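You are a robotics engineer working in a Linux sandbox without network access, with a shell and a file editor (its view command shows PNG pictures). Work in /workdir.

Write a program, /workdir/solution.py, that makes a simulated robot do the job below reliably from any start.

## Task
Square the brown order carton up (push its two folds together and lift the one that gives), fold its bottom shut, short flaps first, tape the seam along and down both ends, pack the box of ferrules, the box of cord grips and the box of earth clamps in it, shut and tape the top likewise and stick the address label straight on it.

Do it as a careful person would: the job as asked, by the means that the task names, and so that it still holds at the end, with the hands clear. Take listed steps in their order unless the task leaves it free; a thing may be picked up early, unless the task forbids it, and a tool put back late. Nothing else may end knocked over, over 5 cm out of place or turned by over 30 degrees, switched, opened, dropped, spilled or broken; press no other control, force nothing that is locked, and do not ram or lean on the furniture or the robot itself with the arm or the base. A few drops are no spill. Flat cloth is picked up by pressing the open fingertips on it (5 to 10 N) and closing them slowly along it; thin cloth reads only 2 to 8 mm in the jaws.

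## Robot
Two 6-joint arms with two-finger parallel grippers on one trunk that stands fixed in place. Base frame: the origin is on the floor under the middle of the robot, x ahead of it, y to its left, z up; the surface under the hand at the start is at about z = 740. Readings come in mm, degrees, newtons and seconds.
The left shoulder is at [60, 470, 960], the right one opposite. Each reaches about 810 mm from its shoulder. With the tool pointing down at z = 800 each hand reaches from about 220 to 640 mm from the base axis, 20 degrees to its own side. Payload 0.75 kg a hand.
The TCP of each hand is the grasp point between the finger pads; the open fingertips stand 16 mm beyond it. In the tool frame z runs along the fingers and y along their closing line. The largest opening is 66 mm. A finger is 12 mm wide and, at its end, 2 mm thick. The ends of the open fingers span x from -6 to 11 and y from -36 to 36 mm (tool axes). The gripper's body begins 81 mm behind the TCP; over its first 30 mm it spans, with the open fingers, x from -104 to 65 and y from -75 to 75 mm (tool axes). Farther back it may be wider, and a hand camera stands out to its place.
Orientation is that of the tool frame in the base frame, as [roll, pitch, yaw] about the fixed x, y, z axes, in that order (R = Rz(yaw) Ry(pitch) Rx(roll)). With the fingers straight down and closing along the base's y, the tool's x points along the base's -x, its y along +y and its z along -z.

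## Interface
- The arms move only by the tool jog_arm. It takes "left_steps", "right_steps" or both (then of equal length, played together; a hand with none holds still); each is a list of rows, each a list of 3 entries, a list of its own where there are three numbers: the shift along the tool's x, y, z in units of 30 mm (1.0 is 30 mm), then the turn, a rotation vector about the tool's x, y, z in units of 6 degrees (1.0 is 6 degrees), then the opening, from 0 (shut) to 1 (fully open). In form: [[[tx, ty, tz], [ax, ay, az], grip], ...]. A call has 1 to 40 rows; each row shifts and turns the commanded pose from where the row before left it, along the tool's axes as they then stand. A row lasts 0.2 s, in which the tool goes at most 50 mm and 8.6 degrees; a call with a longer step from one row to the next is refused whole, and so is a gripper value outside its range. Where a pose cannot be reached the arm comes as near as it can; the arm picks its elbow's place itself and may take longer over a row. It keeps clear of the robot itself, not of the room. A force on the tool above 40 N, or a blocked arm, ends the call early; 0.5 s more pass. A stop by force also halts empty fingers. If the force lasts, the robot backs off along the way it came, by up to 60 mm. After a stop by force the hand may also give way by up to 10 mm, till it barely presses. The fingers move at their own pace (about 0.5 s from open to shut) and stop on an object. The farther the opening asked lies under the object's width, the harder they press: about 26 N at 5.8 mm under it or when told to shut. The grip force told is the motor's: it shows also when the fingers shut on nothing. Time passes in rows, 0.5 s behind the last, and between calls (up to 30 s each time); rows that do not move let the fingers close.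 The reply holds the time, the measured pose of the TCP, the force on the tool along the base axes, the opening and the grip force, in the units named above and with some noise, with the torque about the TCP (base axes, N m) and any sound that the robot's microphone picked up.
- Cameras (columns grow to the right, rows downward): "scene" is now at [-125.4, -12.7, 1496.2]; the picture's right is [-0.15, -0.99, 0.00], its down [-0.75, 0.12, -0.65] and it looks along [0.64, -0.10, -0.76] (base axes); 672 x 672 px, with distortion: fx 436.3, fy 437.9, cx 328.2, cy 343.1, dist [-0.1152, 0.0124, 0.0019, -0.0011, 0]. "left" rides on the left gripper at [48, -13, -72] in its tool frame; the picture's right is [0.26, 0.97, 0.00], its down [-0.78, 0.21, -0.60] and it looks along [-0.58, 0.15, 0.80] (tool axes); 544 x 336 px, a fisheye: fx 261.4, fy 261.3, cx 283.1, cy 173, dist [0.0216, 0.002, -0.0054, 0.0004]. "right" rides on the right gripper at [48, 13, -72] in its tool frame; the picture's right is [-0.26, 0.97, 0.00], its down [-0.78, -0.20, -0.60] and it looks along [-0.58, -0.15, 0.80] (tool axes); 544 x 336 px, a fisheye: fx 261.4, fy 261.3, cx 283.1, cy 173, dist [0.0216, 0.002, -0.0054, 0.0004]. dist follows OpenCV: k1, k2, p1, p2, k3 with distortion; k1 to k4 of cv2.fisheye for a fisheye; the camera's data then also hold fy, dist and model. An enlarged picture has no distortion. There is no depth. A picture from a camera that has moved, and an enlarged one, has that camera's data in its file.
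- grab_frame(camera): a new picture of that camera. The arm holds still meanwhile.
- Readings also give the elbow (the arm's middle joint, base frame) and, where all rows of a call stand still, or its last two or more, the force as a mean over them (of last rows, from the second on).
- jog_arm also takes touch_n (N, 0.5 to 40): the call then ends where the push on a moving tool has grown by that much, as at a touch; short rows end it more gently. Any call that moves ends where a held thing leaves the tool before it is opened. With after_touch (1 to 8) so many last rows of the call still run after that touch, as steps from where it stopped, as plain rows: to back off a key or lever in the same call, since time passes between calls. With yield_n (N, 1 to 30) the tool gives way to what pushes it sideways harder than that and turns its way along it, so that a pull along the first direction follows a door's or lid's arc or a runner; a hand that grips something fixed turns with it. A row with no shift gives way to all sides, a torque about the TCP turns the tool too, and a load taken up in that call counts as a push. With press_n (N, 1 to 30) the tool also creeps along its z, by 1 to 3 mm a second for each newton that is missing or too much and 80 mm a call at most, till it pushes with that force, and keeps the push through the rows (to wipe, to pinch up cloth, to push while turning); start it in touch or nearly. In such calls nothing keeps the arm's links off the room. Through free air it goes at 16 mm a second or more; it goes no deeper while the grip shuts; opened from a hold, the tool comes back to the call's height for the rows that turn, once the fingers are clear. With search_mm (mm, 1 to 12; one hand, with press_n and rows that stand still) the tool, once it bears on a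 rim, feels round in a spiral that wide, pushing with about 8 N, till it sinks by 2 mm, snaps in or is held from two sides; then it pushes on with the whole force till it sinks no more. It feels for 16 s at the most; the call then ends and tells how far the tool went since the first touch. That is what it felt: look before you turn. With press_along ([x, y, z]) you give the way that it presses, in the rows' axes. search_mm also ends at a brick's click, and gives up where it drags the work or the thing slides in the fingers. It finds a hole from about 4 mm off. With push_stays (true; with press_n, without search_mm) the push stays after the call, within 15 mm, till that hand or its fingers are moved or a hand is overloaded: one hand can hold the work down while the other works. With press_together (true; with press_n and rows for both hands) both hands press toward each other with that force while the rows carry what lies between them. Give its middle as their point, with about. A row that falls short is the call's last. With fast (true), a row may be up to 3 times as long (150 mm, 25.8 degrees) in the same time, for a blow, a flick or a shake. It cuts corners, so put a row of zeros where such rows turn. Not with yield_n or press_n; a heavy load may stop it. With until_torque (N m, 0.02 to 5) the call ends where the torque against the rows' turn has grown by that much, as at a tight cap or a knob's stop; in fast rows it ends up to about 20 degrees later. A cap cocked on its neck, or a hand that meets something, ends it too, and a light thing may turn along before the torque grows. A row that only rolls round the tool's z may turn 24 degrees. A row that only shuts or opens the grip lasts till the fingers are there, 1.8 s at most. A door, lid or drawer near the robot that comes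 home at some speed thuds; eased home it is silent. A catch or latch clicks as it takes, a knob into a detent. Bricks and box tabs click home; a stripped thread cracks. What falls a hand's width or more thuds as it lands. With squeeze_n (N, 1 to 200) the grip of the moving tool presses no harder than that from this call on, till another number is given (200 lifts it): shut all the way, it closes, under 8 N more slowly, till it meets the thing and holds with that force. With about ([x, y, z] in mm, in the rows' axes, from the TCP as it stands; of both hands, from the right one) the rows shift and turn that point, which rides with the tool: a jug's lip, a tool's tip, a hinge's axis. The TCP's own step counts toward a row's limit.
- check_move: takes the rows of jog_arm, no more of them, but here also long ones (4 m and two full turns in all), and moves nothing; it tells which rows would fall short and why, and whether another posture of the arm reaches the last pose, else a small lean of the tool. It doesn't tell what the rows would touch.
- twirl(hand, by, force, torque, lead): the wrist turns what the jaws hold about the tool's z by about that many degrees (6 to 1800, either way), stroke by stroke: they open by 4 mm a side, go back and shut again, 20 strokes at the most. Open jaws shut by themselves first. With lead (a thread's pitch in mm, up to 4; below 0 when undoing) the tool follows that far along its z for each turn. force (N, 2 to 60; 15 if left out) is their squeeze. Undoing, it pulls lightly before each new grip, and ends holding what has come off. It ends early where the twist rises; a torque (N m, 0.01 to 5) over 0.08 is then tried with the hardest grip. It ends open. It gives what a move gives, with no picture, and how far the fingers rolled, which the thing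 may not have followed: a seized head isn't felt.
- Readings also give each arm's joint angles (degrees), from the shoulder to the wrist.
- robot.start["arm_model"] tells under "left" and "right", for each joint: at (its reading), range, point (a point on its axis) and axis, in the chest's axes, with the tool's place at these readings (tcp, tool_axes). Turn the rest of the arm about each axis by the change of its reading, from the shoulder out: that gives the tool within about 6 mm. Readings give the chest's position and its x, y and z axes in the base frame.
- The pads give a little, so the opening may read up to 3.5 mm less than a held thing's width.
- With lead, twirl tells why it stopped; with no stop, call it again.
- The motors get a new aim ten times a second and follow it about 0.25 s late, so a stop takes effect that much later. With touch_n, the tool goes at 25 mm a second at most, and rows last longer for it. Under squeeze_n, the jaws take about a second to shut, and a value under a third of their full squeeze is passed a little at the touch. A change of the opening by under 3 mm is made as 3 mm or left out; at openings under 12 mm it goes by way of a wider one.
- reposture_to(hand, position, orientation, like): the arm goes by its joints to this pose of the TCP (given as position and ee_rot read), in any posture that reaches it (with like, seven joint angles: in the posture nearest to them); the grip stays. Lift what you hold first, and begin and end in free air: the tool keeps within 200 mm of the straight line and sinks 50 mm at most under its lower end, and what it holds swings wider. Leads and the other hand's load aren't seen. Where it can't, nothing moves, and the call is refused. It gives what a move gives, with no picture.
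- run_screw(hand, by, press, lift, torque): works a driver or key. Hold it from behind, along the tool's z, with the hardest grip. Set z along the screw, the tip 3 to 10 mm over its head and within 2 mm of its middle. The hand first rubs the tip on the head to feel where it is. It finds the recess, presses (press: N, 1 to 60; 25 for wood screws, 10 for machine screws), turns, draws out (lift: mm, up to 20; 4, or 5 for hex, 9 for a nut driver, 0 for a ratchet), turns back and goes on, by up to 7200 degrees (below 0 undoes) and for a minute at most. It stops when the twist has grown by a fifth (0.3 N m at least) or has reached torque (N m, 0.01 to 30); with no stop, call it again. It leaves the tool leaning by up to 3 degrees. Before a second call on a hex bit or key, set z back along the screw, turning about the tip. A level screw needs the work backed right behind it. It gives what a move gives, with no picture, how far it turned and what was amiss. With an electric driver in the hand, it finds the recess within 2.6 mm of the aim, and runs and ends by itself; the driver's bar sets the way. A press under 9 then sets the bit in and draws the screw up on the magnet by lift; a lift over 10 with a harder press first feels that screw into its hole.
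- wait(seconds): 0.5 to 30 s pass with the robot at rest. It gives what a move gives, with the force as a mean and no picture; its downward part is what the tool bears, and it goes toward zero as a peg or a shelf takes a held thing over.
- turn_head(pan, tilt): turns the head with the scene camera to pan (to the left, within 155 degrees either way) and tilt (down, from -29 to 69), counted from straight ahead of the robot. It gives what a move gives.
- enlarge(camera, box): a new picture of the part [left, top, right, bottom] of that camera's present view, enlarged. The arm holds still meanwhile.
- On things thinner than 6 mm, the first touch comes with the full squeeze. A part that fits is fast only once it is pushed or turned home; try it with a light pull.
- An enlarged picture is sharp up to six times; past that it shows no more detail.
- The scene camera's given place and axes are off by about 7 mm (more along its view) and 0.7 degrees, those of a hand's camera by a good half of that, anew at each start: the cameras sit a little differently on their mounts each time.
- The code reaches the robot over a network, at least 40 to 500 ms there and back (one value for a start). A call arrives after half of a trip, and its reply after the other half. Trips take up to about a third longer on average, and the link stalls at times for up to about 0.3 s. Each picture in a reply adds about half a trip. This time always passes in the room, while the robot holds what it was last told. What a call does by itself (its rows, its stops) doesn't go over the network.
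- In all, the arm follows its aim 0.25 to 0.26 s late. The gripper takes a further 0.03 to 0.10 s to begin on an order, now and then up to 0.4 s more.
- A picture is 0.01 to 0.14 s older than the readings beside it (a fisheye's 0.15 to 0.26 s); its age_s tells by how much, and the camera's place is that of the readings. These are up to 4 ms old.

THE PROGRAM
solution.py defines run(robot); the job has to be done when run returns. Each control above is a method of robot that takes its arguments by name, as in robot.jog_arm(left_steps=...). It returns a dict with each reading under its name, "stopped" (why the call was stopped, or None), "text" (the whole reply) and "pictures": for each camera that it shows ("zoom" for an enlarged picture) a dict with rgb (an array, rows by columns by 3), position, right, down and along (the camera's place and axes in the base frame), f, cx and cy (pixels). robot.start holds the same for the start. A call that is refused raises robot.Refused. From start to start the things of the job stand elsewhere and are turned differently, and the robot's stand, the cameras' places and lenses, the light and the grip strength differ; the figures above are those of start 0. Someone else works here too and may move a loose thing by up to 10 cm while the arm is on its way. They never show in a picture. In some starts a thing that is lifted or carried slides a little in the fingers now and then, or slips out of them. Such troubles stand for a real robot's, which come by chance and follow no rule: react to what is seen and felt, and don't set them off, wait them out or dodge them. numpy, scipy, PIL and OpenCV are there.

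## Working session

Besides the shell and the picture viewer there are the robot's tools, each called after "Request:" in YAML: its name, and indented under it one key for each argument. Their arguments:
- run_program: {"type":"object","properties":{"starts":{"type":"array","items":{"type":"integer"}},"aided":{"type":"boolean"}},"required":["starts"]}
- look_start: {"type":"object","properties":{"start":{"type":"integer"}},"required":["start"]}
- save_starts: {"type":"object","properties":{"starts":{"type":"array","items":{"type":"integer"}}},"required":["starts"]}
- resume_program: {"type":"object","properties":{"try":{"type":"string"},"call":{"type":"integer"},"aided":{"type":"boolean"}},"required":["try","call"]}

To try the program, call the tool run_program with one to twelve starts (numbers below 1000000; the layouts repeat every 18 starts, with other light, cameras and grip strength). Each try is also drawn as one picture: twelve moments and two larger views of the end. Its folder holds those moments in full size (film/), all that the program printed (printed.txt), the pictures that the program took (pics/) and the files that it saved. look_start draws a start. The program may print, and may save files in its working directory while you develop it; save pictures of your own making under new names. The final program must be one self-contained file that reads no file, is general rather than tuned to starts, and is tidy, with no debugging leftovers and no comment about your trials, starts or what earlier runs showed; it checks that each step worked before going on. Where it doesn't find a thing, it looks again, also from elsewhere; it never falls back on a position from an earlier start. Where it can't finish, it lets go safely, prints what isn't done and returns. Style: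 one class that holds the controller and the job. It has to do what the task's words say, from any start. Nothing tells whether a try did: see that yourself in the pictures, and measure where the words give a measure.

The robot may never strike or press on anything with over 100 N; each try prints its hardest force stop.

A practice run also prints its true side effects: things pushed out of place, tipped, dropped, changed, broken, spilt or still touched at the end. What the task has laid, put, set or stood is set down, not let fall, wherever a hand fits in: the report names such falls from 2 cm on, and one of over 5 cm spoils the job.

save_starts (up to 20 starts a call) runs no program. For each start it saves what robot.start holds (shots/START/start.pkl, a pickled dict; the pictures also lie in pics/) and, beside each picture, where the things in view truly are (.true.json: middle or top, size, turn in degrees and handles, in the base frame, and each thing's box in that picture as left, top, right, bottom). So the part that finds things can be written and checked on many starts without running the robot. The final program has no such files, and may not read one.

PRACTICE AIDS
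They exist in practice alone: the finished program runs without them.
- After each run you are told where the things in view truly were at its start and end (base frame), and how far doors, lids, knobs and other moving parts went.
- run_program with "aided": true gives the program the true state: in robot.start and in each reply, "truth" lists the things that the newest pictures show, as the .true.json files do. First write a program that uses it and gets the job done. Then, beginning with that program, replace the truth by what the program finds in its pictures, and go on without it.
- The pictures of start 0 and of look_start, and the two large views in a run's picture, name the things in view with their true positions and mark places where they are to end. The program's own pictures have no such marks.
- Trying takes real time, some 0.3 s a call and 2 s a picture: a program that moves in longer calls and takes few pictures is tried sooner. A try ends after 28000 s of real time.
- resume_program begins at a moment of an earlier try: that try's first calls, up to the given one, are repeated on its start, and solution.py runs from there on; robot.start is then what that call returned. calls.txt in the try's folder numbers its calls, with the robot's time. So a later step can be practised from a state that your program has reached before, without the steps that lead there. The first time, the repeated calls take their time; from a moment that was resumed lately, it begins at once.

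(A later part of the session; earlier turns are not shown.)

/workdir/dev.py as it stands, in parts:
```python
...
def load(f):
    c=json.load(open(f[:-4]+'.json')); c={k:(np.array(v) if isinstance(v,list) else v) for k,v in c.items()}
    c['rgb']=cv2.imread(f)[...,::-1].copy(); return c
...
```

```bash
cd /workdir; ls; cat dev.py
```

```text
__pycache__
dev.py
mont.py
pics
runs
shots
solution.py
start0
states
t1.py
v
import numpy as np, cv2, json, os, pickle
from scipy.spatial.transform import Rotation as Ro
np.set_printoptions(precision=1, suppress=True, linewidth=200)
A=lambda *v: np.array(v,float)
def unit(v): v=np.asarray(v,float); return v/np.linalg.norm(v)
def rot(axis,deg): return Ro.from_rotvec(unit(axis)*np.radians(deg)).as_matrix()
def frame(z,y=None,x=None):
    z=unit(z)
    if y is not None:
        y=unit(np.asarray(y,float)-z*np.dot(y,z)); x=np.cross(y,z)
    else:
        x=unit(np.asarray(x,float)-z*np.dot(x,z)); y=np.cross(z,x)
    return np.column_stack([x,y,z])
DOWN=frame([0,0,-1],[0,1,0])
def rv(R): return np.degrees(Ro.from_matrix(R).as_rotvec())
def eul(e): return Ro.from_euler('xyz',e,degrees=True).as_matrix()
class Dev:
    def __init__(s,robot):
        s.robot=robot; s.r=robot.start; s.cmd={}; s.g={}; s.n=0
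        for h in ('left','right'):
            s.cmd[h]=s.pose(h); s.g[h]=s.r[h+'_grip_width']/66 if s.r[h+'_gripper_force']<3 else 0
        s.g={h:min(1,max(0,v)) for h,v in s.g.items()}
        if s.r['clock']>0:
            best=None
            for f in os.listdir('/workdir/states'):
                t,a,b=map(float,f[:-4].split('_')); e=abs(t-s.r['clock'])+abs(a-s.r['left_position'][1])+abs(b-s.r['right_position'][0])
                if best is None or e<best[0]: best=(e,f)
            if best[0]<2.5: s.cmd,s.g=pickle.load(open('/workdir/states/'+best[1],'rb'))
            print('state restored' if best[0]<2.5 else 'NO STATE',best)
    def key(s): return '/workdir/states/%.1f_%.0f_%.0f.pkl'%(s.r['clock'],s.r['left_position'][1],s.r['right_position'][0])
    def keep(s): pickle.dump((s.cmd,s.g),open(s.key(),'wb'))
    def pose(s,h): return np.array(s.r[h+'_position'],float), eul(s.r[h+'_ee_rot'])
    def rows(s,h,way,n):
        p,R=s.cmd[h]; g=s.g[h]; out=[]
        for w,k in zip(way,n):
            w=w or (None,None,None)
            p1=p if w[0] is None else np.asarray(w[0],float); R1=R if w[1] is None else w[1]
            if len(w)>2 and w[2] is not None: g=w[2]
            d=rv(R.T@R1)/k; dp=(p1-p)/k
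            for i in range(k):
                out.append([(R.T@dp/30).tolist(),(d/6).tolist(),float(g)])
                R=R@Ro.from_rotvec(np.radians(d)).as_matrix()
            p=p1
        return out,(p,R),g
    def count(s,h,way,v,w):
        p,R=s.cmd[h]; n=[]
        for x in way:
            x=x or (None,None)
            p1=p if x[0] is None else np.asarray(x[0],float); R1=R if x[1] is None else x[1]
            n.append(max(1,int(np.ceil(max(np.linalg.norm(p1-p)/v,np.linalg.norm(rv(R.T@R1))/w)))))
            p,R=p1,R1
        return n
    def go(s,left=None,right=None,v=30,w=7,rest=0,quiet=False,**kw):
        ways={h:(x if isinstance(x,list) else [x]) for h,x in (('left',left),('right',right)) if x is not None}
        m=max(len(x) for x in ways.values())
        ways={h:x+[None]*(m-len(x)+rest) for h,x in ways.items()}
        n=np.max([s.count(h,x,v,w) for h,x in ways.items()],axis=0)
        R={}; full={}
        for h,x in ways.items():
            p_,R_=s.cmd[h]; g_=s.g[h]; full[h]=[]
            for w_ in x:
                w_=w_ or (None,None); p_=p_ if w_[0] is None else w_[0]; R_=R_ if w_[1] is None else w_[1]; g_=w_[2] if len(w_)>2 and w_[2] is not None else g_
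                full[h].append((p_,R_,g_))
        for h,x in ways.items(): R[h],s.cmd[h],s.g[h]=s.rows(h,x,n)
        for i in range(0,int(sum(n)),40):
            s.r=s.robot.jog_arm(**{h+'_steps':x[i:i+40] for h,x in R.items()},**kw)
            extra=[l for l in s.r['text'].split('\n') if not l.startswith(('left_','right_','clock','chest','head','left joints','right joints','truth'))]
            if extra: print('   !',' | '.join(extra).replace('the force on the tool changed by as much as was asked; the commanded pose now lies on the row\'s line, as far along as the tool got','touch')[:300])
            if s.r['stopped'] or 'out of reach' in s.r['text']:
                for h in ways: s.cmd[h]=s.pose(h)
                if 'held thing left' in str(s.r['stopped'])+s.r['text']:
                    import re
                    k=i+int(re.search(r'row (\d+)',s.r['text']).group(1))-1; j=int(np.searchsorted(np.cumsum(n),k,side='right'))
                    rem={h:[(w_ or (None,None)) for w_ in x[j:]] for h,x in full.items()}
                    return s.go(**rem,v=v,w=w,quiet=quiet,**kw)
                break
        if not quiet:
            for h in ways: s.show(h)
        if 'press_n' in kw or 'yield_n' in kw:
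            for h in ways: s.cmd[h]=s.pose(h)
        s.keep()
        return s.r
    def show(s,h):
        p,R=s.pose(h); c,Rc=s.cmd[h]
        print(f"t{s.r['clock']:.0f} {h[0].upper()} p",p,'err',p-c,rv(R@Rc.T),'F',np.array(s.r[h+'_contact_force']),'w',s.r[h+'_grip_width'],s.r[h+'_gripper_force'],'q',np.round(np.delete(s.r[h+'_joint angles'],2)).astype(int))
    def pic(s,cam='scene'):
        r=s.robot.grab_frame(camera=cam); s.truth=r.get('truth'); return r['pictures'][cam]
    def zoom(s,centre,radius,cam='scene',c=None):
        c=c or s.scene_cam()
        u=project(c,np.array([centre],float))[0]; d=np.linalg.norm(np.array(centre)-c['position']); k=radius/d*c['f']
        H,W=c['rgb'].shape[:2]
        box=[int(max(0,u[0]-k)),int(max(0,u[1]-k)),int(min(W,u[0]+k)),int(min(H,u[1]+k))]
        r=s.robot.enlarge(camera=cam,box=box); s.truth=r.get('truth'); return r['pictures']['zoom']
    def scene_cam(s):
        if not hasattr(s,'sc'): s.sc=s.pic()
        return s.sc
    def tell(s,key='carton'):
        t=s.truth; t=t['things'] if isinstance(t,dict) else t
        o=[]
        for x in t or []:
            if key in x['name']:
                nm=x['name'].replace('brown order carton','C')
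                o.append(f"{nm}:{x['now']}" if 'now' in x else f"{nm}:{x.get('centre',x.get('top'))} yaw {x.get('yaw')} tilt {x.get('tilt')}")
        print('   T','; '.join(sorted(x for x in o if 'inside' not in x)).replace('C ','').replace('bottom flap','B').replace('top flap','T').replace('.0',''))
def project(c,P):
    Q=(np.asarray(P,float)-c['position'])@np.array([c['right'],c['down'],c['along']]).T
    x,y=Q[...,0]/Q[...,2],Q[...,1]/Q[...,2]
    if c.get('model')=='radial':
        k1,k2,p1,p2,k3=c['dist']; r2=x*x+y*y; g=1+k1*r2+k2*r2**2+k3*r2**3
        x,y=x*g+2*p1*x*y+p2*(r2+2*x*x),y*g+p1*(r2+2*y*y)+2*p2*x*y
    elif c.get('model')=='fisheye':
        r=np.hypot(Q[...,0],Q[...,1]); t=np.arctan2(r,Q[...,2]); k=c['dist']
        td=t*(1+k[0]*t**2+k[1]*t**4+k[2]*t**6+k[3]*t**8); x,y=Q[...,0]/r*td,Q[...,1]/r*td
    return np.stack([c['f']*x+c['cx'],c.get('fy',c['f'])*y+c['cy']],-1)
def ray(c,uv):
    uv=np.asarray(uv,float).reshape(-1,1,2)
    K=np.array([[c['f'],0,c['cx']],[0,c.get('fy',c['f']),c['cy']],[0,0,1]])
    if c.get('model')=='radial': n=cv2.undistortPoints(uv,K,np.array(c['dist'],float))
    elif c.get('model')=='fisheye': n=cv2.fisheye.undistortPoints(uv,K,np.array(c['dist'],float))
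    else: n=cv2.undistortPoints(uv,K,None)
    n=n.reshape(-1,2); d=np.c_[n,np.ones(len(n))]@np.array([c['right'],c['down'],c['along']])
    return d/np.linalg.norm(d,axis=1,keepdims=True)
def onz(c,uv,z):
    d=ray(c,uv); p=np.array(c['position']); return p+d*((z-p[2])/d[:,2])[:,None]
def load(f):
    c=json.load(open(f[:-4]+'.json')); c={k:(np.array(v) if isinstance(v,list) else v) for k,v in c.items()}
    c['rgb']=cv2.imread(f)[...,::-1].copy(); return c
def campose(h,eye,target,up):
    sg=1 if h=='right' else -1
    Cr=np.column_stack([A(-0.26*sg,0.97,0),A(-0.78,-0.2*sg,-0.6),A(-0.58,-0.15*sg,0.8)])
    u,_,vt=np.linalg.svd(Cr); Cr=u@vt
    al=unit(np.asarray(target,float)-eye); dn=unit(-np.asarray(up,float)+al*np.dot(up,al)); rt=np.cross(dn,al)
    R=np.column_stack([rt,dn,al])@Cr.T
    return np.asarray(eye,float)-R@A(48,13*sg,-72),R
LIM=A([-175,175],[-104,70],[2,178],[-175,175],[-105,126],[-175,175])
def fk(h,q):
    sg=1 if h=='right' else -1
    R=rot([0,0,1],sg*q[0]); p=A(60,-470*sg,960)
    R=R@rot([0,1,0],q[1]); e=p+R@A(60,0,300)
    R=R@rot([0,1,0],q[2]-90); w=e+R@A(300,0,0)
    R=R@rot([1,0,0],sg*q[3])@rot([0,1,0],q[4])@rot([1,0,0],sg*q[5])
    T=R@np.column_stack([[0,0,-1],[0,1,0],[1,0,0]])
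    return w+199.7*T[:,2],T,e,w
def ik(h,p,T,flip=False):
    sg=1 if h=='right' else -1
    w=np.asarray(p,float)-199.7*T[:,2]-A(60,-470*sg,960)
    az=np.degrees(np.arctan2(w[1],w[0])); r=np.hypot(w[0],w[1]); D=np.hypot(r,w[2]); a=np.hypot(60,300)
    if D>a+300-0.5: return None
    el=np.degrees(np.arctan2(w[2],r)); b=np.degrees(np.arccos((a*a+D*D-300**2)/(2*a*D))); g=np.degrees(np.arccos((a*a+300**2-D*D)/(2*a*300)))
    q2=90-(el+b)-np.degrees(np.arctan2(60,300)); pitch=-(el+b)+(180-g); q3=pitch-q2+90
    M=(rot([0,0,1],az)@rot([0,1,0],pitch)).T@T@np.column_stack([[0,0,-1],[0,1,0],[1,0,0]]).T
    q4,q5,q6=Ro.from_matrix(M).as_euler('XYX',degrees=True)
    if flip: q4,q5,q6=(q4+360)%360-180,-q5,(q6+360)%360-180
    return A(sg*az,q2,q3,sg*q4,q5,sg*q6)
def ok(h,p,T):
    q=ik(h,p,T)
    return q is not None and bool(np.all((q>LIM[:,0])&(q<LIM[:,1])))
def truth(s,name):
    t=s['truth']; t=t['things'] if isinstance(t,dict) else t
    return next((x for x in t if x['name']==name),None)
def _q(s,h): return np.delete(s.r[h+'_joint angles'],2).astype(float)
def _jway(s,h,p,R,g=None,flip=False,q6=None):
    q0=ik(h,*s.cmd[h],flip=s.q(h)[4]<0); qm=s.q(h)
    if q0 is None: q0=qm
    q0=q0+360*np.round((qm-q0)/360); q1=ik(h,p,R,flip)
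    assert q1 is not None and np.all((q1>LIM[:,0])&(q1<LIM[:,1])),(h,q1)
    n=int(max(2,np.max(np.abs(q1-q0)/A(4,4,5,7,7,7))))+1
    return [fk(h,q0+(q1-q0)*t)[:2]+(g,) for t in np.linspace(0,1,n+1)[1:]]
def _goq(s,left=None,right=None,flip=False,**kw):
    ways={h:s.jway(h,*x,flip=flip) for h,x in (('left',left),('right',right)) if x is not None}
    return s.go(**ways,v=45,w=8.4,**kw)
Dev.q=_q; Dev.jway=_jway; Dev.goq=_goq
def ortho(c,o,ex,ey,xr,yr,s=3,grid=20,gamma=0.8):
    xx,yy=np.meshgrid(np.arange(xr[0],xr[1],1/s),np.arange(yr[1],yr[0],-1/s))
    P=np.asarray(o,float)+xx[...,None]*np.asarray(ex,float)+yy[...,None]*np.asarray(ey,float)
    uv=project(c,P).astype(np.float32)
    im=cv2.remap(c['rgb'][...,::-1].copy(),uv[...,0],uv[...,1],cv2.INTER_LINEAR)
    im=(255*(im/255.)**gamma).astype(np.uint8)
    if grid:
        ov=im.copy()
        for x in range(int(np.ceil(xr[0]/grid))*grid,int(xr[1]),grid):
            k=int((x-xr[0])*s); cv2.line(ov,(k,0),(k,im.shape[0]),(255,0,0),1); cv2.putText(im,str(x),(k,12),0,.4,(0,0,255)); cv2.putText(ov,str(x),(k,12),0,.4,(0,0,255))
        for y in range(int(np.ceil(yr[0]/grid))*grid,int(yr[1]),grid):
            k=int((yr[1]-y)*s); cv2.line(ov,(0,k),(im.shape[1],k),(255,0,0),1); cv2.putText(im,str(y),(0,k),0,.4,(0,0,255)); cv2.putText(ov,str(y),(0,k),0,.4,(0,0,255))
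        im=cv2.addWeighted(im,.6,ov,.4,0)
    return im
Z=A(0,0,1); X=A(1,0,0); Y=A(0,1,0)
def _log(s):
    with open('log.pkl','ab') as f: pickle.dump(({h:(s.cmd[h][0].copy(),s.cmd[h][1].copy()) for h in s.cmd},{k:v for k,v in s.r.items() if k not in('pictures','truth')}),f)
_go0=Dev.go
def _go(s,*a,**k):
    r=_go0(s,*a,**k); _log(s); return r
Dev.go=_go
def readlog(f):
    o=[]
    with open(f,'rb') as g:
        while 1:
            try: o.append(pickle.load(g))
            except EOFError: return o
def things(t): return t['things'] if isinstance(t,dict) else (t or [])
def gunpose(t,guess):
    from scipy.optimize import least_squares
    g=next((x for x in things(t) if 'gun' in x['name']),None)
    if g is None: return None
    c=A(*g['centre']); hd=A(*g['handles'][0])
    def res(v):
        R=Ro.from_rotvec(v).as_matrix()@guess
        tilt=np.degrees(np.arccos(np.clip(R[2,2],-1,1))); yaw=np.degrees(np.arctan2(R[1,0],R[0,0]))
        return np.r_[R@A(-94,-16,0)+c-hd,tilt-g['tilt'],((yaw-g['yaw']+180)%360-180)*np.hypot(R[0,0],R[1,0]),v*.3]
    v=least_squares(res,np.zeros(3)).x
    return c,Ro.from_rotvec(v).as_matrix()@guess
ROLLER=A(141.5,-50.5,0)
def gunR(m,e):
    xg=-np.cos(np.radians(e))*m-np.sin(np.radians(e))*Z; zg=-np.cross(m,Z)
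    return np.column_stack([xg,np.cross(zg,xg),zg])
def viewpose(h,eye,target):
    best=None; al=unit(np.asarray(target,float)-eye)
    for a in range(0,360,15):
        up=rot(al,a)@unit(Z-al*al[2]); p,R=campose(h,np.asarray(eye,float),target,up); q=ik(h,p,R)
        if q is None or not ok(h,p,R): continue
        c=abs(q[3])+abs(q[5])+(200 if abs(q[4])<15 else 0)+(500 if min(p[2],(p+R@A(-104,0,-100))[2])<800 else 0)
        if best is None or c<best[0]: best=(c,p,R)
    return best[1:]
class Gun:
    def __init__(s,d):
        s.d=d; a=np.radians(38); s.Rt=frame(A(np.sin(a),0,-np.cos(a)),x=-X); s.pt=A(-46,-16,0)
    def rel(s,fit=False):
        d=s.d; p,R=d.pose('right'); gp=gunpose(d.truth,R@s.Rt.T)
        if gp is None: print('no gun'); return
        c,G=gp; k=[x for x in things(d.truth) if x['name']=='brown order carton']; s.c,s.G=c,G
        print('  TCP in gun',G.T@(p-c),'rot',rv(s.Rt@R.T@G),'roller',c+G@ROLLER,'elev %.0f'%np.degrees(np.arctan2(-G[2,0],G[2,1])),np.round(G[:,2],2).tolist(),[(x['centre'],x['yaw']) for x in k])
        if fit: s.Rt=G.T@R; s.pt=G.T@(p-c)
    def pose(s,roller,G): return (roller+G@(s.pt-ROLLER),G@s.Rt)
def _hzoom(s,cam,centre,radius):
    p,R=s.pose(cam); sg=1 if cam=='right' else -1
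    Cr=np.column_stack([A(-0.26*sg,0.97,0),A(-0.78,-0.2*sg,-0.6),A(-0.58,-0.15*sg,0.8)]); C=R@Cr
    c=dict(position=p+R@A(48,13*sg,-72),right=C[:,0],down=C[:,1],along=C[:,2],f=261.4,cx=283,cy=173,model='fisheye',dist=[0,0,0,0],rgb=np.zeros((336,544)))
    return s.zoom(centre,radius,cam,c)
Dev.hzoom=_hzoom
def jac(h,q):
    p,T,_,_=fk(h,q); J=np.zeros((6,6))
    for i in range(6):
        dq=np.zeros(6); dq[i]=1e-3; p2,T2,_,_=fk(h,q+dq); J[:3,i]=(p2-p)/1000/np.radians(1e-3); J[3:,i]=rv(T2@T.T)/1e-3
    return J
KJ=A(75,270,110,58,70,8)
def loaded(h,p,R,F,flip=False):
    q=ik(h,p,R,flip); assert q is not None,(h,p)
    dq=np.degrees(jac(h,q)[:3].T@np.asarray(F,float)/KJ)
    return fk(h,q+dq)[:2]
def tip(p,R): return (p-16*R[:,2],R)
def sd(a): return np.sin(np.radians(a))
def cd(a): return np.cos(np.radians(a))
def heading(a): return A(cd(a),sd(a),0)
def _tipat(s,h): p,R=s.pose(h); return p+16*R[:,2]
Dev.tipat=_tipat
def _carton(s):
    T={x['name'].replace('brown order carton','').strip():x for x in things(s.truth) if 'brown order carton' in x['name']}
    th=T['left wall']['now'] if 'left wall' in T else 180-T['back wall']['now'] if 'back wall' in T else None
    c=T.get(''); print('   C theta',th,c and (c['centre'],c['yaw'],c['tilt']),{k.replace(' flap','').replace('bottom','B').replace('top','T'):v['now'] for k,v in T.items() if 'flap' in k and abs(v['now'])>1})
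    return th,c,T
Dev.carton=_carton
def _box(s):
    th,c,T=s.carton()
    k=T['inside']; C=A(*k['top']); return C,k['yaw'],T
Dev.box=_box
def _brief(s,h='right'):
    p,R=s.pose(h); print(f"t{s.r['clock']:.0f} {h[0]} err",p-s.cmd[h][0],'F',np.array(s.r[h+'_contact_force']),'w',s.r[h+'_grip_width'],end='')
Dev.brief=_brief

def _stand(s,z=919,at=A(390,-160,900),r=250,show=True):
    if show: s.brief()
    s.zoom(at,r); th,c,T=s.carton()
    a=heading(c['yaw']+180); C=A(*c['centre'])+72*heading(c['yaw']+90); C[2]=z
    return C,a,np.cross(Z,a)
Dev.stand=_stand
```

```bash
cd /workdir; cat solution.py; ls runs | tail -30; ls runs/056_start3; cat runs/056_start3/printed.txt | tail -30
```

```text
import sys; sys.path.insert(0,'/workdir')
from dev import *
def run(robot):
    d=Dev(robot); look=d.stand
    C,a,b=look(927)
    d.go(right=(A(300,-330,1080),DOWN,1),quiet=True)
    robot.turn_head(pan=-25,tilt=50); d.sc=d.pic()
    g=next(x for x in things(d.truth) if 'gun' in x['name']); print(g)
    Rg=rot(Z,g['yaw']); o=A(*g['centre']); G=Gun(d)
    d.goq(right=(o+Rg@(G.pt+A(-30,0,110)),Rg@G.Rt,1),quiet=True)
    d.go(right=[(o+Rg@(G.pt+A(-25,0,40)),None),(o+Rg@(G.pt+A(0,0,-2)),None)],v=10,rest=3)
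    d.go(right=(None,None,0),rest=4)
    d.go(right=(o+Rg@(G.pt+A(0,0,200)),None),v=10,rest=3)
    d.zoom(o+200*Z,260); G.rel()
    d.go(right=G.pose(A(480,-350,1010),gunR(-a,45)),v=15,w=4,rest=3)
    d.zoom(A(420,-250,1000),300); G.rel(True)
    P=C+40*a
    d.go(right=G.pose(P+85*Z,gunR(-a,45)),v=15,w=4,rest=3)
    d.zoom(A(380,-180,1000),260); G.rel(True)
    d.go(right=G.pose(P+75*Z,gunR(-a,45)),v=15,w=4,rest=3)
    d.zoom(A(380,-180,1000),260); G.rel(True)
027_start3
028_start3
029_start3
030_start3
031_start3
032_start3
033_start3
034_start3
035_start3
036_start3
037_start3
038_start3
039_start3
040_start3
041_start3
042_start3
043_start3
044_start3
045_start3
046_start3
047_start3
048_start3
049_start3
050_start3
051_start3
052_start3
053_start3
054_start3
055_start3
056_start3
calls.txt
film
film.png
log.pkl
pics
printed.txt
solution.py
state restored (0.39999999999997726, '318.6_200_371.pkl')
t319 r err [-1.  -2.  -9.5] F [ 0.7  1.6 -4.3] w 33.3   C theta 87.2 ([404.0, -73.0, 866.0], 173.0, 90) {'back B': 50.1, 'front B': 50.4, 'right B': 90.0, 'left B': 88.6, 'back T': 1.7}
Traceback (most recent call last):
  File "solution.py", line 8, in run
    g=next(x for x in things(d.truth) if 'gun' in x['name']); print(g)
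StopIteration
```

```bash
cd /workdir; ls runs/056_start3/pics | tail; tail -5 runs/056_start3/calls.txt; cat shots/3/pics/000_scene.true.json | python3 -c "
import json,sys
t=json.load(sys.stdin)
for x in (t['things'] if isinstance(t,dict) else t): print(x)
"; ls runs/017_start0; cat runs/017_start0/solution.py
```

```text
229_scene.json
229_scene.png
230_zoom.json
230_zoom.png
233_scene.json
233_scene.png
177 318.9 s grab_frame
178 319.4 s enlarge
179 321.8 s jog_arm
180 323.4 s turn_head
181 323.7 s grab_frame
{'name': 'brown order carton', 'centre': [385.0, -100.0, 742.0], 'size': [200.0, 111.0, 4.0], 'yaw': -75.0, 'tilt': 0, 'foot_top_z': [740.0, 743.0]}
{'name': 'box of ferrules', 'centre': [299.0, 115.0, 765.0], 'size': [100.0, 50.0, 42.0], 'yaw': -87.0, 'tilt': 0, 'foot_top_z': [744.0, 786.0], 'box': [258, 384, 309, 415]}
{'name': 'brown order carton inside', 'top': [337.0, -113.0, 813.0], 'size': [188.0, 128.0], 'yaw': -75.0}
{'name': 'box of cord grips', 'centre': [391.0, 115.0, 766.0], 'size': [85.0, 55.0, 45.0], 'yaw': -94.0, 'tilt': 0, 'foot_top_z': [744.0, 789.0], 'box': [266, 345, 310, 381]}
{'name': 'box of earth clamps', 'centre': [483.0, 115.0, 764.0], 'size': [110.0, 48.0, 40.0], 'yaw': -88.0, 'tilt': 0, 'foot_top_z': [744.0, 784.0], 'box': [268, 318, 318, 345]}
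{'name': 'address label', 'centre': [470.0, 266.0, 815.0], 'size': [64.0, 100.0, 0.0], 'yaw': -87.0, 'tilt': 0, 'foot_top_z': [814.0, 816.0], 'box': [208, 302, 242, 336]}
{'name': 'order tray', 'centre': [391.0, 115.0, 745.0], 'size': [140.0, 290.0, 11.0], 'yaw': -90.0, 'tilt': 0, 'foot_top_z': [740.0, 751.0], 'box': [248, 317, 324, 429]}
{'name': 'brown order carton left bottom flap', 'centre': [293.0, -93.0, 748.0], 'handles': [[272.0, -122.0, 749.0]], 'moves': 'turns', 'axis': [0.26, -0.97, 0.03], 'pivot': [327.0, -84.0, 748.0], 'now': 0.0, 'shut_open': [90.0, 0.0], 'box': [348, 391, 419, 433]}
{'name': 'brown order carton front bottom flap', 'centre': [297.0, -124.0, 742.0], 'handles': [[262.0, -99.0, 742.0]], 'moves': 'turns', 'axis': [-0.26, 0.97, 0.0], 'pivot': [331.0, -114.0, 742.0], 'now': 0.0, 'shut_open': [90.0, 0.0], 'box': [349, 393, 446, 435]}
{'name': 'brown order carton left wall', 'centre': [377.0, -71.0, 748.0], 'moves': 'turns', 'axis': [-0.97, -0.26, 0.0], 'pivot': [395.0, -138.0, 749.0], 'now': 2.0, 'shut_open': [90.0, 0.0], 'box': [335, 352, 410, 403]}
{'name': 'label feeder', 'centre': [503.0, 268.0, 777.0], 'size': [120.0, 118.0, 75.0], 'yaw': -87.0, 'tilt': 0, 'foot_top_z': [740.0, 815.0], 'box': [199, 290, 260, 344]}
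{'name': 'brown order carton left top flap', 'centre': [462.0, -48.0, 748.0], 'handles': [[488.0, -41.0, 748.0]], 'moves': 'turns', 'axis': [-0.26, 0.97, -0.03], 'pivot': [427.0, -57.0, 748.0], 'now': 0.0, 'shut_open': [90.0, 0.0], 'box': [331, 330, 393, 363]}
{'name': 'brown order carton back bottom flap', 'centre': [333.0, -259.0, 751.0], 'handles': [[315.0, -297.0, 751.0]], 'moves': 'turns', 'axis': [0.26, -0.97, 0.0], 'pivot': [368.0, -249.0, 751.0], 'now': 0.0, 'shut_open': [90.0, 0.0], 'box': [411, 376, 506, 421]}
{'name': 'brown order carton front top flap', 'centre': [473.0, -76.0, 742.0], 'handles': [[500.0, -69.0, 742.0]], 'moves': 'turns', 'axis': [0.26, -0.97, 0.0], 'pivot': [439.0, -85.0, 742.0], 'now': 0.0, 'shut_open': [90.0, 0.0], 'box': [330, 331, 395, 363]}
{'name': 'brown order carton back wall', 'centre': [421.0, -235.0, 751.0], 'moves': 'turns', 'axis': [-0.97, -0.26, 0.0], 'pivot': [447.0, -332.0, 749.0], 'now': 178.0, 'shut_open': [90.0, 0.0], 'box': [394, 338, 494, 393]}
{'name': 'brown order carton back top flap', 'centre': [510.0, -211.0, 751.0], 'handles': [[536.0, -204.0, 751.0]], 'moves': 'turns', 'axis': [-0.26, 0.97, 0.0], 'pivot': [475.0, -221.0, 751.0], 'now': 0.0, 'shut_open': [90.0, 0.0], 'box': [387, 316, 471, 350]}
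calls.txt
film
film.png
log.pkl
pics
printed.txt
solution.py
import sys; sys.path.insert(0,'/workdir')
from dev import *
def run(robot):
    d=Dev(robot)
    g=truth(robot.start,'green tape gun'); Rg=rot(Z,g['yaw']); o=A(*g['centre'])
    a=np.radians(38); Rt=frame(A(np.sin(a),0,-np.cos(a)),x=-X); pt=A(-46,-16,0)
    d.go(left=(A(330,250,1000),DOWN),right=(o+Rg@(pt+A(-30,0,90)),Rg@Rt),v=30,rest=2)
    d.go(right=(o+Rg@(pt+A(0,0,-2)),None),v=10,rest=3)
    d.go(right=(None,None,0),rest=4)
    def rel():
        p,R=d.pose('right'); gp=gunpose(d.truth,R@Rt.T)
        if gp is None: print('no gun'); return
        c,G=gp
        print('  gun in read tool: TCP in gun',G.T@(p-c),'rot in gun axes',rv(Rt@R.T@G),'roller',c+G@ROLLER,'xg',np.round(G[:,0],2).tolist(),'zg',np.round(G[:,2],2).tolist())
    def pose(roller,G): return (roller+G@(pt-ROLLER),G@Rt)
    d.zoom(o,200); rel()
    d.go(right=(o+Rg@(pt+A(0,0,150)),None),v=10,rest=3)
    d.zoom(o+150*Z,220); rel()
    d.go(right=pose(A(520,-330,850),gunR(-X,45)),v=15,w=4,rest=3)
    d.zoom(A(450,-330,900),220); rel()
    d.go(right=pose(A(500,-300,850),gunR(-X,15)),v=15,w=4,rest=3)
    d.zoom(A(450,-330,880),220); rel()
    d.go(right=pose(A(500,-300,820),gunR(-X,90)),v=15,w=4,rest=3)
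    d.zoom(A(450,-330,900),220); rel()
    d.go(right=pose(A(490,-300,800),gunR(-X,45)),v=15,w=4,rest=3)
    d.zoom(A(450,-330,850),220); rel()
```

View /workdir/runs/056_start3/film.png

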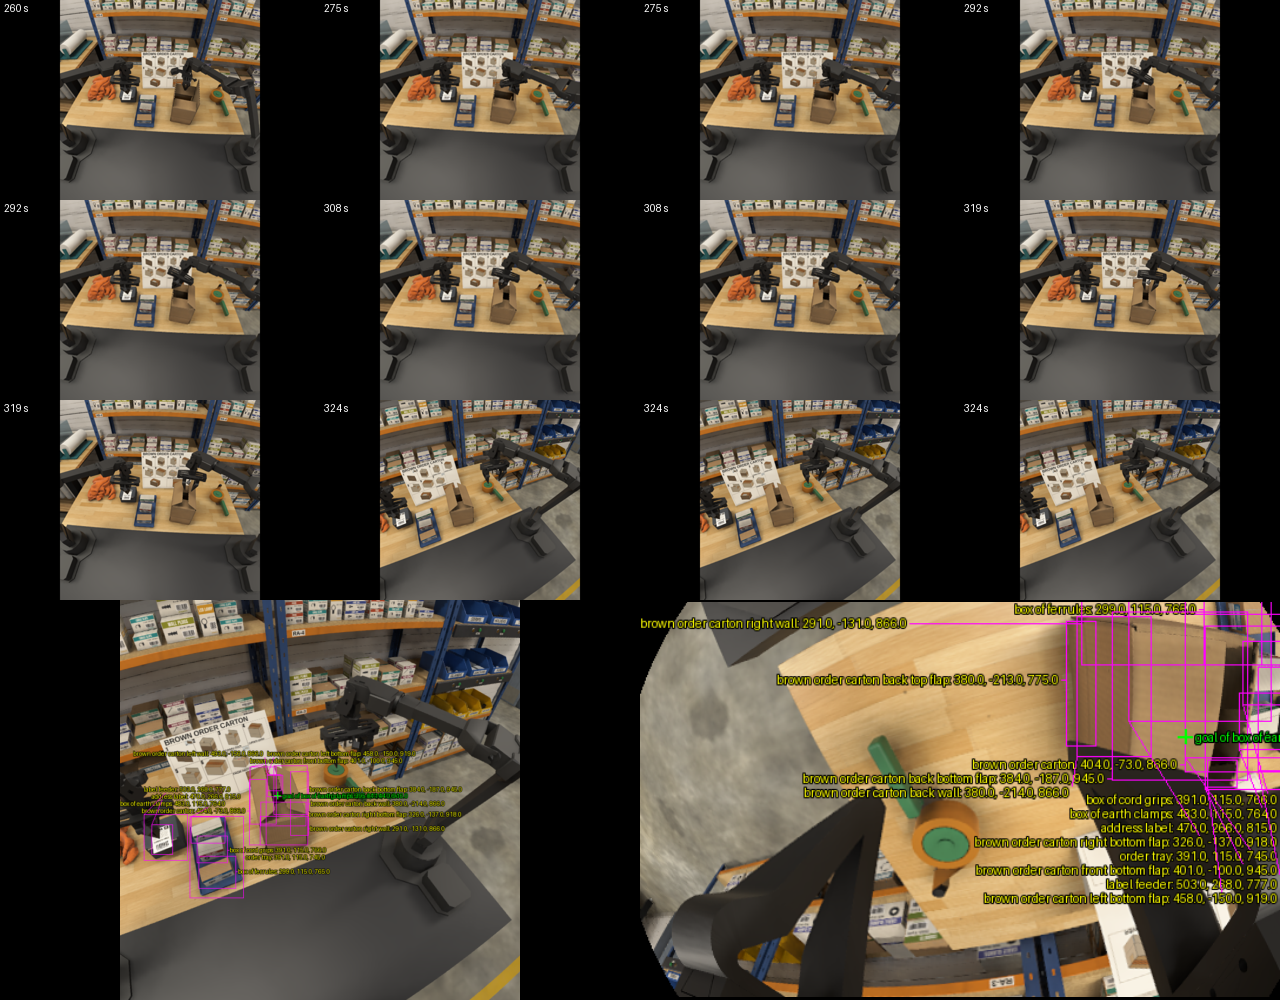

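```bash
cd /workdir; grep -l gun shots/*/pics/*.true.json | tr '\n' ' '; echo; for s in 0 1 3 4 7 10 15 16; do for f in shots/$s/pics/*.true.json; do python3 - $f <<'E'
import json,sys
t=json.load(open(sys.argv[1]))
for x in (t['things'] if isinstance(t,dict) else t):
    if 'gun' in x['name']: print(sys.argv[1],x)
E
done; done; grep -ih gun runs/0[345]*/printed.txt | head -5
```

```text
shots/0/pics/000_left.true.json shots/0/pics/000_right.true.json shots/0/pics/000_scene.true.json shots/1/pics/000_left.true.json shots/1/pics/000_right.true.json shots/1/pics/000_scene.true.json shots/10/pics/000_left.true.json shots/10/pics/000_right.true.json shots/10/pics/000_scene.true.json shots/15/pics/000_left.true.json shots/15/pics/000_right.true.json shots/15/pics/000_scene.true.json shots/16/pics/000_left.true.json shots/16/pics/000_right.true.json shots/16/pics/000_scene.true.json shots/4/pics/000_left.true.json shots/4/pics/000_right.true.json shots/4/pics/000_scene.true.json shots/7/pics/000_left.true.json shots/7/pics/000_right.true.json shots/7/pics/000_scene.true.json 
shots/0/pics/000_left.true.json {'name': 'green tape gun', 'centre': [485.0, -535.0, 769.0], 'size': [307.0, 125.0, 58.0], 'yaw': 3.0, 'tilt': 0, 'foot_top_z': [740.0, 798.0], 'handles': [[392.0, -556.0, 769.0]], 'box': [-17, 83, 6, 125]}
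shots/0/pics/000_right.true.json {'name': 'green tape gun', 'centre': [485.0, -535.0, 769.0], 'size': [307.0, 125.0, 58.0], 'yaw': 3.0, 'tilt': 0, 'foot_top_z': [740.0, 798.0], 'handles': [[392.0, -556.0, 769.0]], 'box': [81, 12, 228, 167]}
shots/0/pics/000_scene.true.json {'name': 'green tape gun', 'centre': [485.0, -535.0, 769.0], 'size': [307.0, 125.0, 58.0], 'yaw': 3.0, 'tilt': 0, 'foot_top_z': [740.0, 798.0], 'handles': [[392.0, -556.0, 769.0]], 'box': [475, 266, 557, 375]}
shots/1/pics/000_left.true.json {'name': 'green tape gun', 'centre': [459.0, -390.0, 769.0], 'size': [307.0, 125.0, 58.0], 'yaw': 14.0, 'tilt': 0, 'foot_top_z': [740.0, 798.0], 'handles': [[372.0, -428.0, 769.0]], 'box': [-18, 46, 35, 139]}
shots/1/pics/000_right.true.json {'name': 'green tape gun', 'centre': [459.0, -390.0, 769.0], 'size': [307.0, 125.0, 58.0], 'yaw': 14.0, 'tilt': 0, 'foot_top_z': [740.0, 798.0], 'handles': [[372.0, -428.0, 769.0]], 'box': [45, 83, 160, 217]}
shots/1/pics/000_scene.true.json {'name': 'green tape gun', 'centre': [459.0, -390.0, 769.0], 'size': [307.0, 125.0, 58.0], 'yaw': 14.0, 'tilt': 0, 'foot_top_z': [740.0, 798.0], 'handles': [[372.0, -428.0, 769.0]], 'box': [501, 375, 585, 499]}
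shots/4/pics/000_left.true.json {'name': 'green tape gun', 'centre': [590.0, -551.0, 769.0], 'size': [307.0, 125.0, 58.0], 'yaw': 3.0, 'tilt': 0, 'foot_top_z': [740.0, 798.0], 'handles': [[498.0, -574.0, 769.0]], 'box': [-18, 88, 8, 131]}
shots/4/pics/000_right.true.json {'name': 'green tape gun', 'centre': [590.0, -551.0, 769.0], 'size': [307.0, 125.0, 58.0], 'yaw': 3.0, 'tilt': 0, 'foot_top_z': [740.0, 798.0], 'handles': [[498.0, -574.0, 769.0]], 'box': [72, 150, 174, 268]}
shots/4/pics/000_scene.true.json {'name': 'green tape gun', 'centre': [590.0, -551.0, 769.0], 'size': [307.0, 125.0, 58.0], 'yaw': 3.0, 'tilt': 0, 'foot_top_z': [740.0, 798.0], 'handles': [[498.0, -574.0, 769.0]], 'box': [496, 197, 569, 299]}
shots/7/pics/000_left.true.json {'name': 'green tape gun', 'centre': [421.0, -535.0, 769.0], 'size': [307.0, 125.0, 58.0], 'yaw': 1.0, 'tilt': 0, 'foot_top_z': [740.0, 798.0], 'handles': [[328.0, -554.0, 769.0]], 'box': [-16, 34, 27, 115]}
shots/7/pics/000_right.true.json {'name': 'green tape gun', 'centre': [421.0, -535.0, 769.0], 'size': [307.0, 125.0, 58.0], 'yaw': 1.0, 'tilt': 0, 'foot_top_z': [740.0, 798.0], 'handles': [[328.0, -554.0, 769.0]], 'box': [62, 32, 177, 169]}
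shots/7/pics/000_scene.true.json {'name': 'green tape gun', 'centre': [421.0, -535.0, 769.0], 'size': [307.0, 125.0, 58.0], 'yaw': 1.0, 'tilt': 0, 'foot_top_z': [740.0, 798.0], 'handles': [[328.0, -554.0, 769.0]], 'box': [526, 334, 604, 455]}
shots/10/pics/000_left.true.json {'name': 'green tape gun', 'centre': [486.0, -535.0, 769.0], 'size': [307.0, 125.0, 58.0], 'yaw': -1.0, 'tilt': 0, 'foot_top_z': [740.0, 798.0], 'handles': [[392.0, -551.0, 769.0]]}
shots/10/pics/000_right.true.json {'name': 'green tape gun', 'centre': [486.0, -535.0, 769.0], 'size': [307.0, 125.0, 58.0], 'yaw': -1.0, 'tilt': 0, 'foot_top_z': [740.0, 798.0], 'handles': [[392.0, -551.0, 769.0]], 'box': [69, 53, 187, 244]}
shots/10/pics/000_scene.true.json {'name': 'green tape gun', 'centre': [486.0, -535.0, 769.0], 'size': [307.0, 125.0, 58.0], 'yaw': -1.0, 'tilt': 0, 'foot_top_z': [740.0, 798.0], 'handles': [[392.0, -551.0, 769.0]], 'box': [466, 328, 532, 421]}
shots/15/pics/000_left.true.json {'name': 'green tape gun', 'centre': [446.0, -512.0, 769.0], 'size': [307.0, 125.0, 58.0], 'yaw': 7.0, 'tilt': 0, 'foot_top_z': [740.0, 798.0], 'handles': [[356.0, -541.0, 769.0]], 'box': [-16, 86, -6, 113]}
shots/15/pics/000_right.true.json {'name': 'green tape gun', 'centre': [446.0, -512.0, 769.0], 'size': [307.0, 125.0, 58.0], 'yaw': 7.0, 'tilt': 0, 'foot_top_z': [740.0, 798.0], 'handles': [[356.0, -541.0, 769.0]], 'box': [30, 48, 160, 243]}
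shots/15/pics/000_scene.true.json {'name': 'green tape gun', 'centre': [446.0, -512.0, 769.0], 'size': [307.0, 125.0, 58.0], 'yaw': 7.0, 'tilt': 0, 'foot_top_z': [740.0, 798.0], 'handles': [[356.0, -541.0, 769.0]], 'box': [462, 308, 536, 406]}
shots/16/pics/000_left.true.json {'name': 'green tape gun', 'centre': [421.0, -510.0, 769.0], 'size': [307.0, 125.0, 58.0], 'yaw': 11.0, 'tilt': 0, 'foot_top_z': [740.0, 798.0], 'handles': [[333.0, -545.0, 769.0]], 'box': [-18, -1, 69, 139]}
shots/16/pics/000_right.true.json {'name': 'green tape gun', 'centre': [421.0, -510.0, 769.0], 'size': [307.0, 125.0, 58.0], 'yaw': 11.0, 'tilt': 0, 'foot_top_z': [740.0, 798.0], 'handles': [[333.0, -545.0, 769.0]], 'box': [86, 73, 203, 183]}
shots/16/pics/000_scene.true.json {'name': 'green tape gun', 'centre': [421.0, -510.0, 769.0], 'size': [307.0, 125.0, 58.0], 'yaw': 11.0, 'tilt': 0, 'foot_top_z': [740.0, 798.0], 'handles': [[333.0, -545.0, 769.0]], 'box': [483, 299, 561, 405]}
    d.zoom(A(500,-467,770),200); g=next(x for x in things(d.truth) if 'gun' in x['name']); print(g)
    g=next(x for x in things(d.truth) if 'gun' in x['name']); print(g)
```

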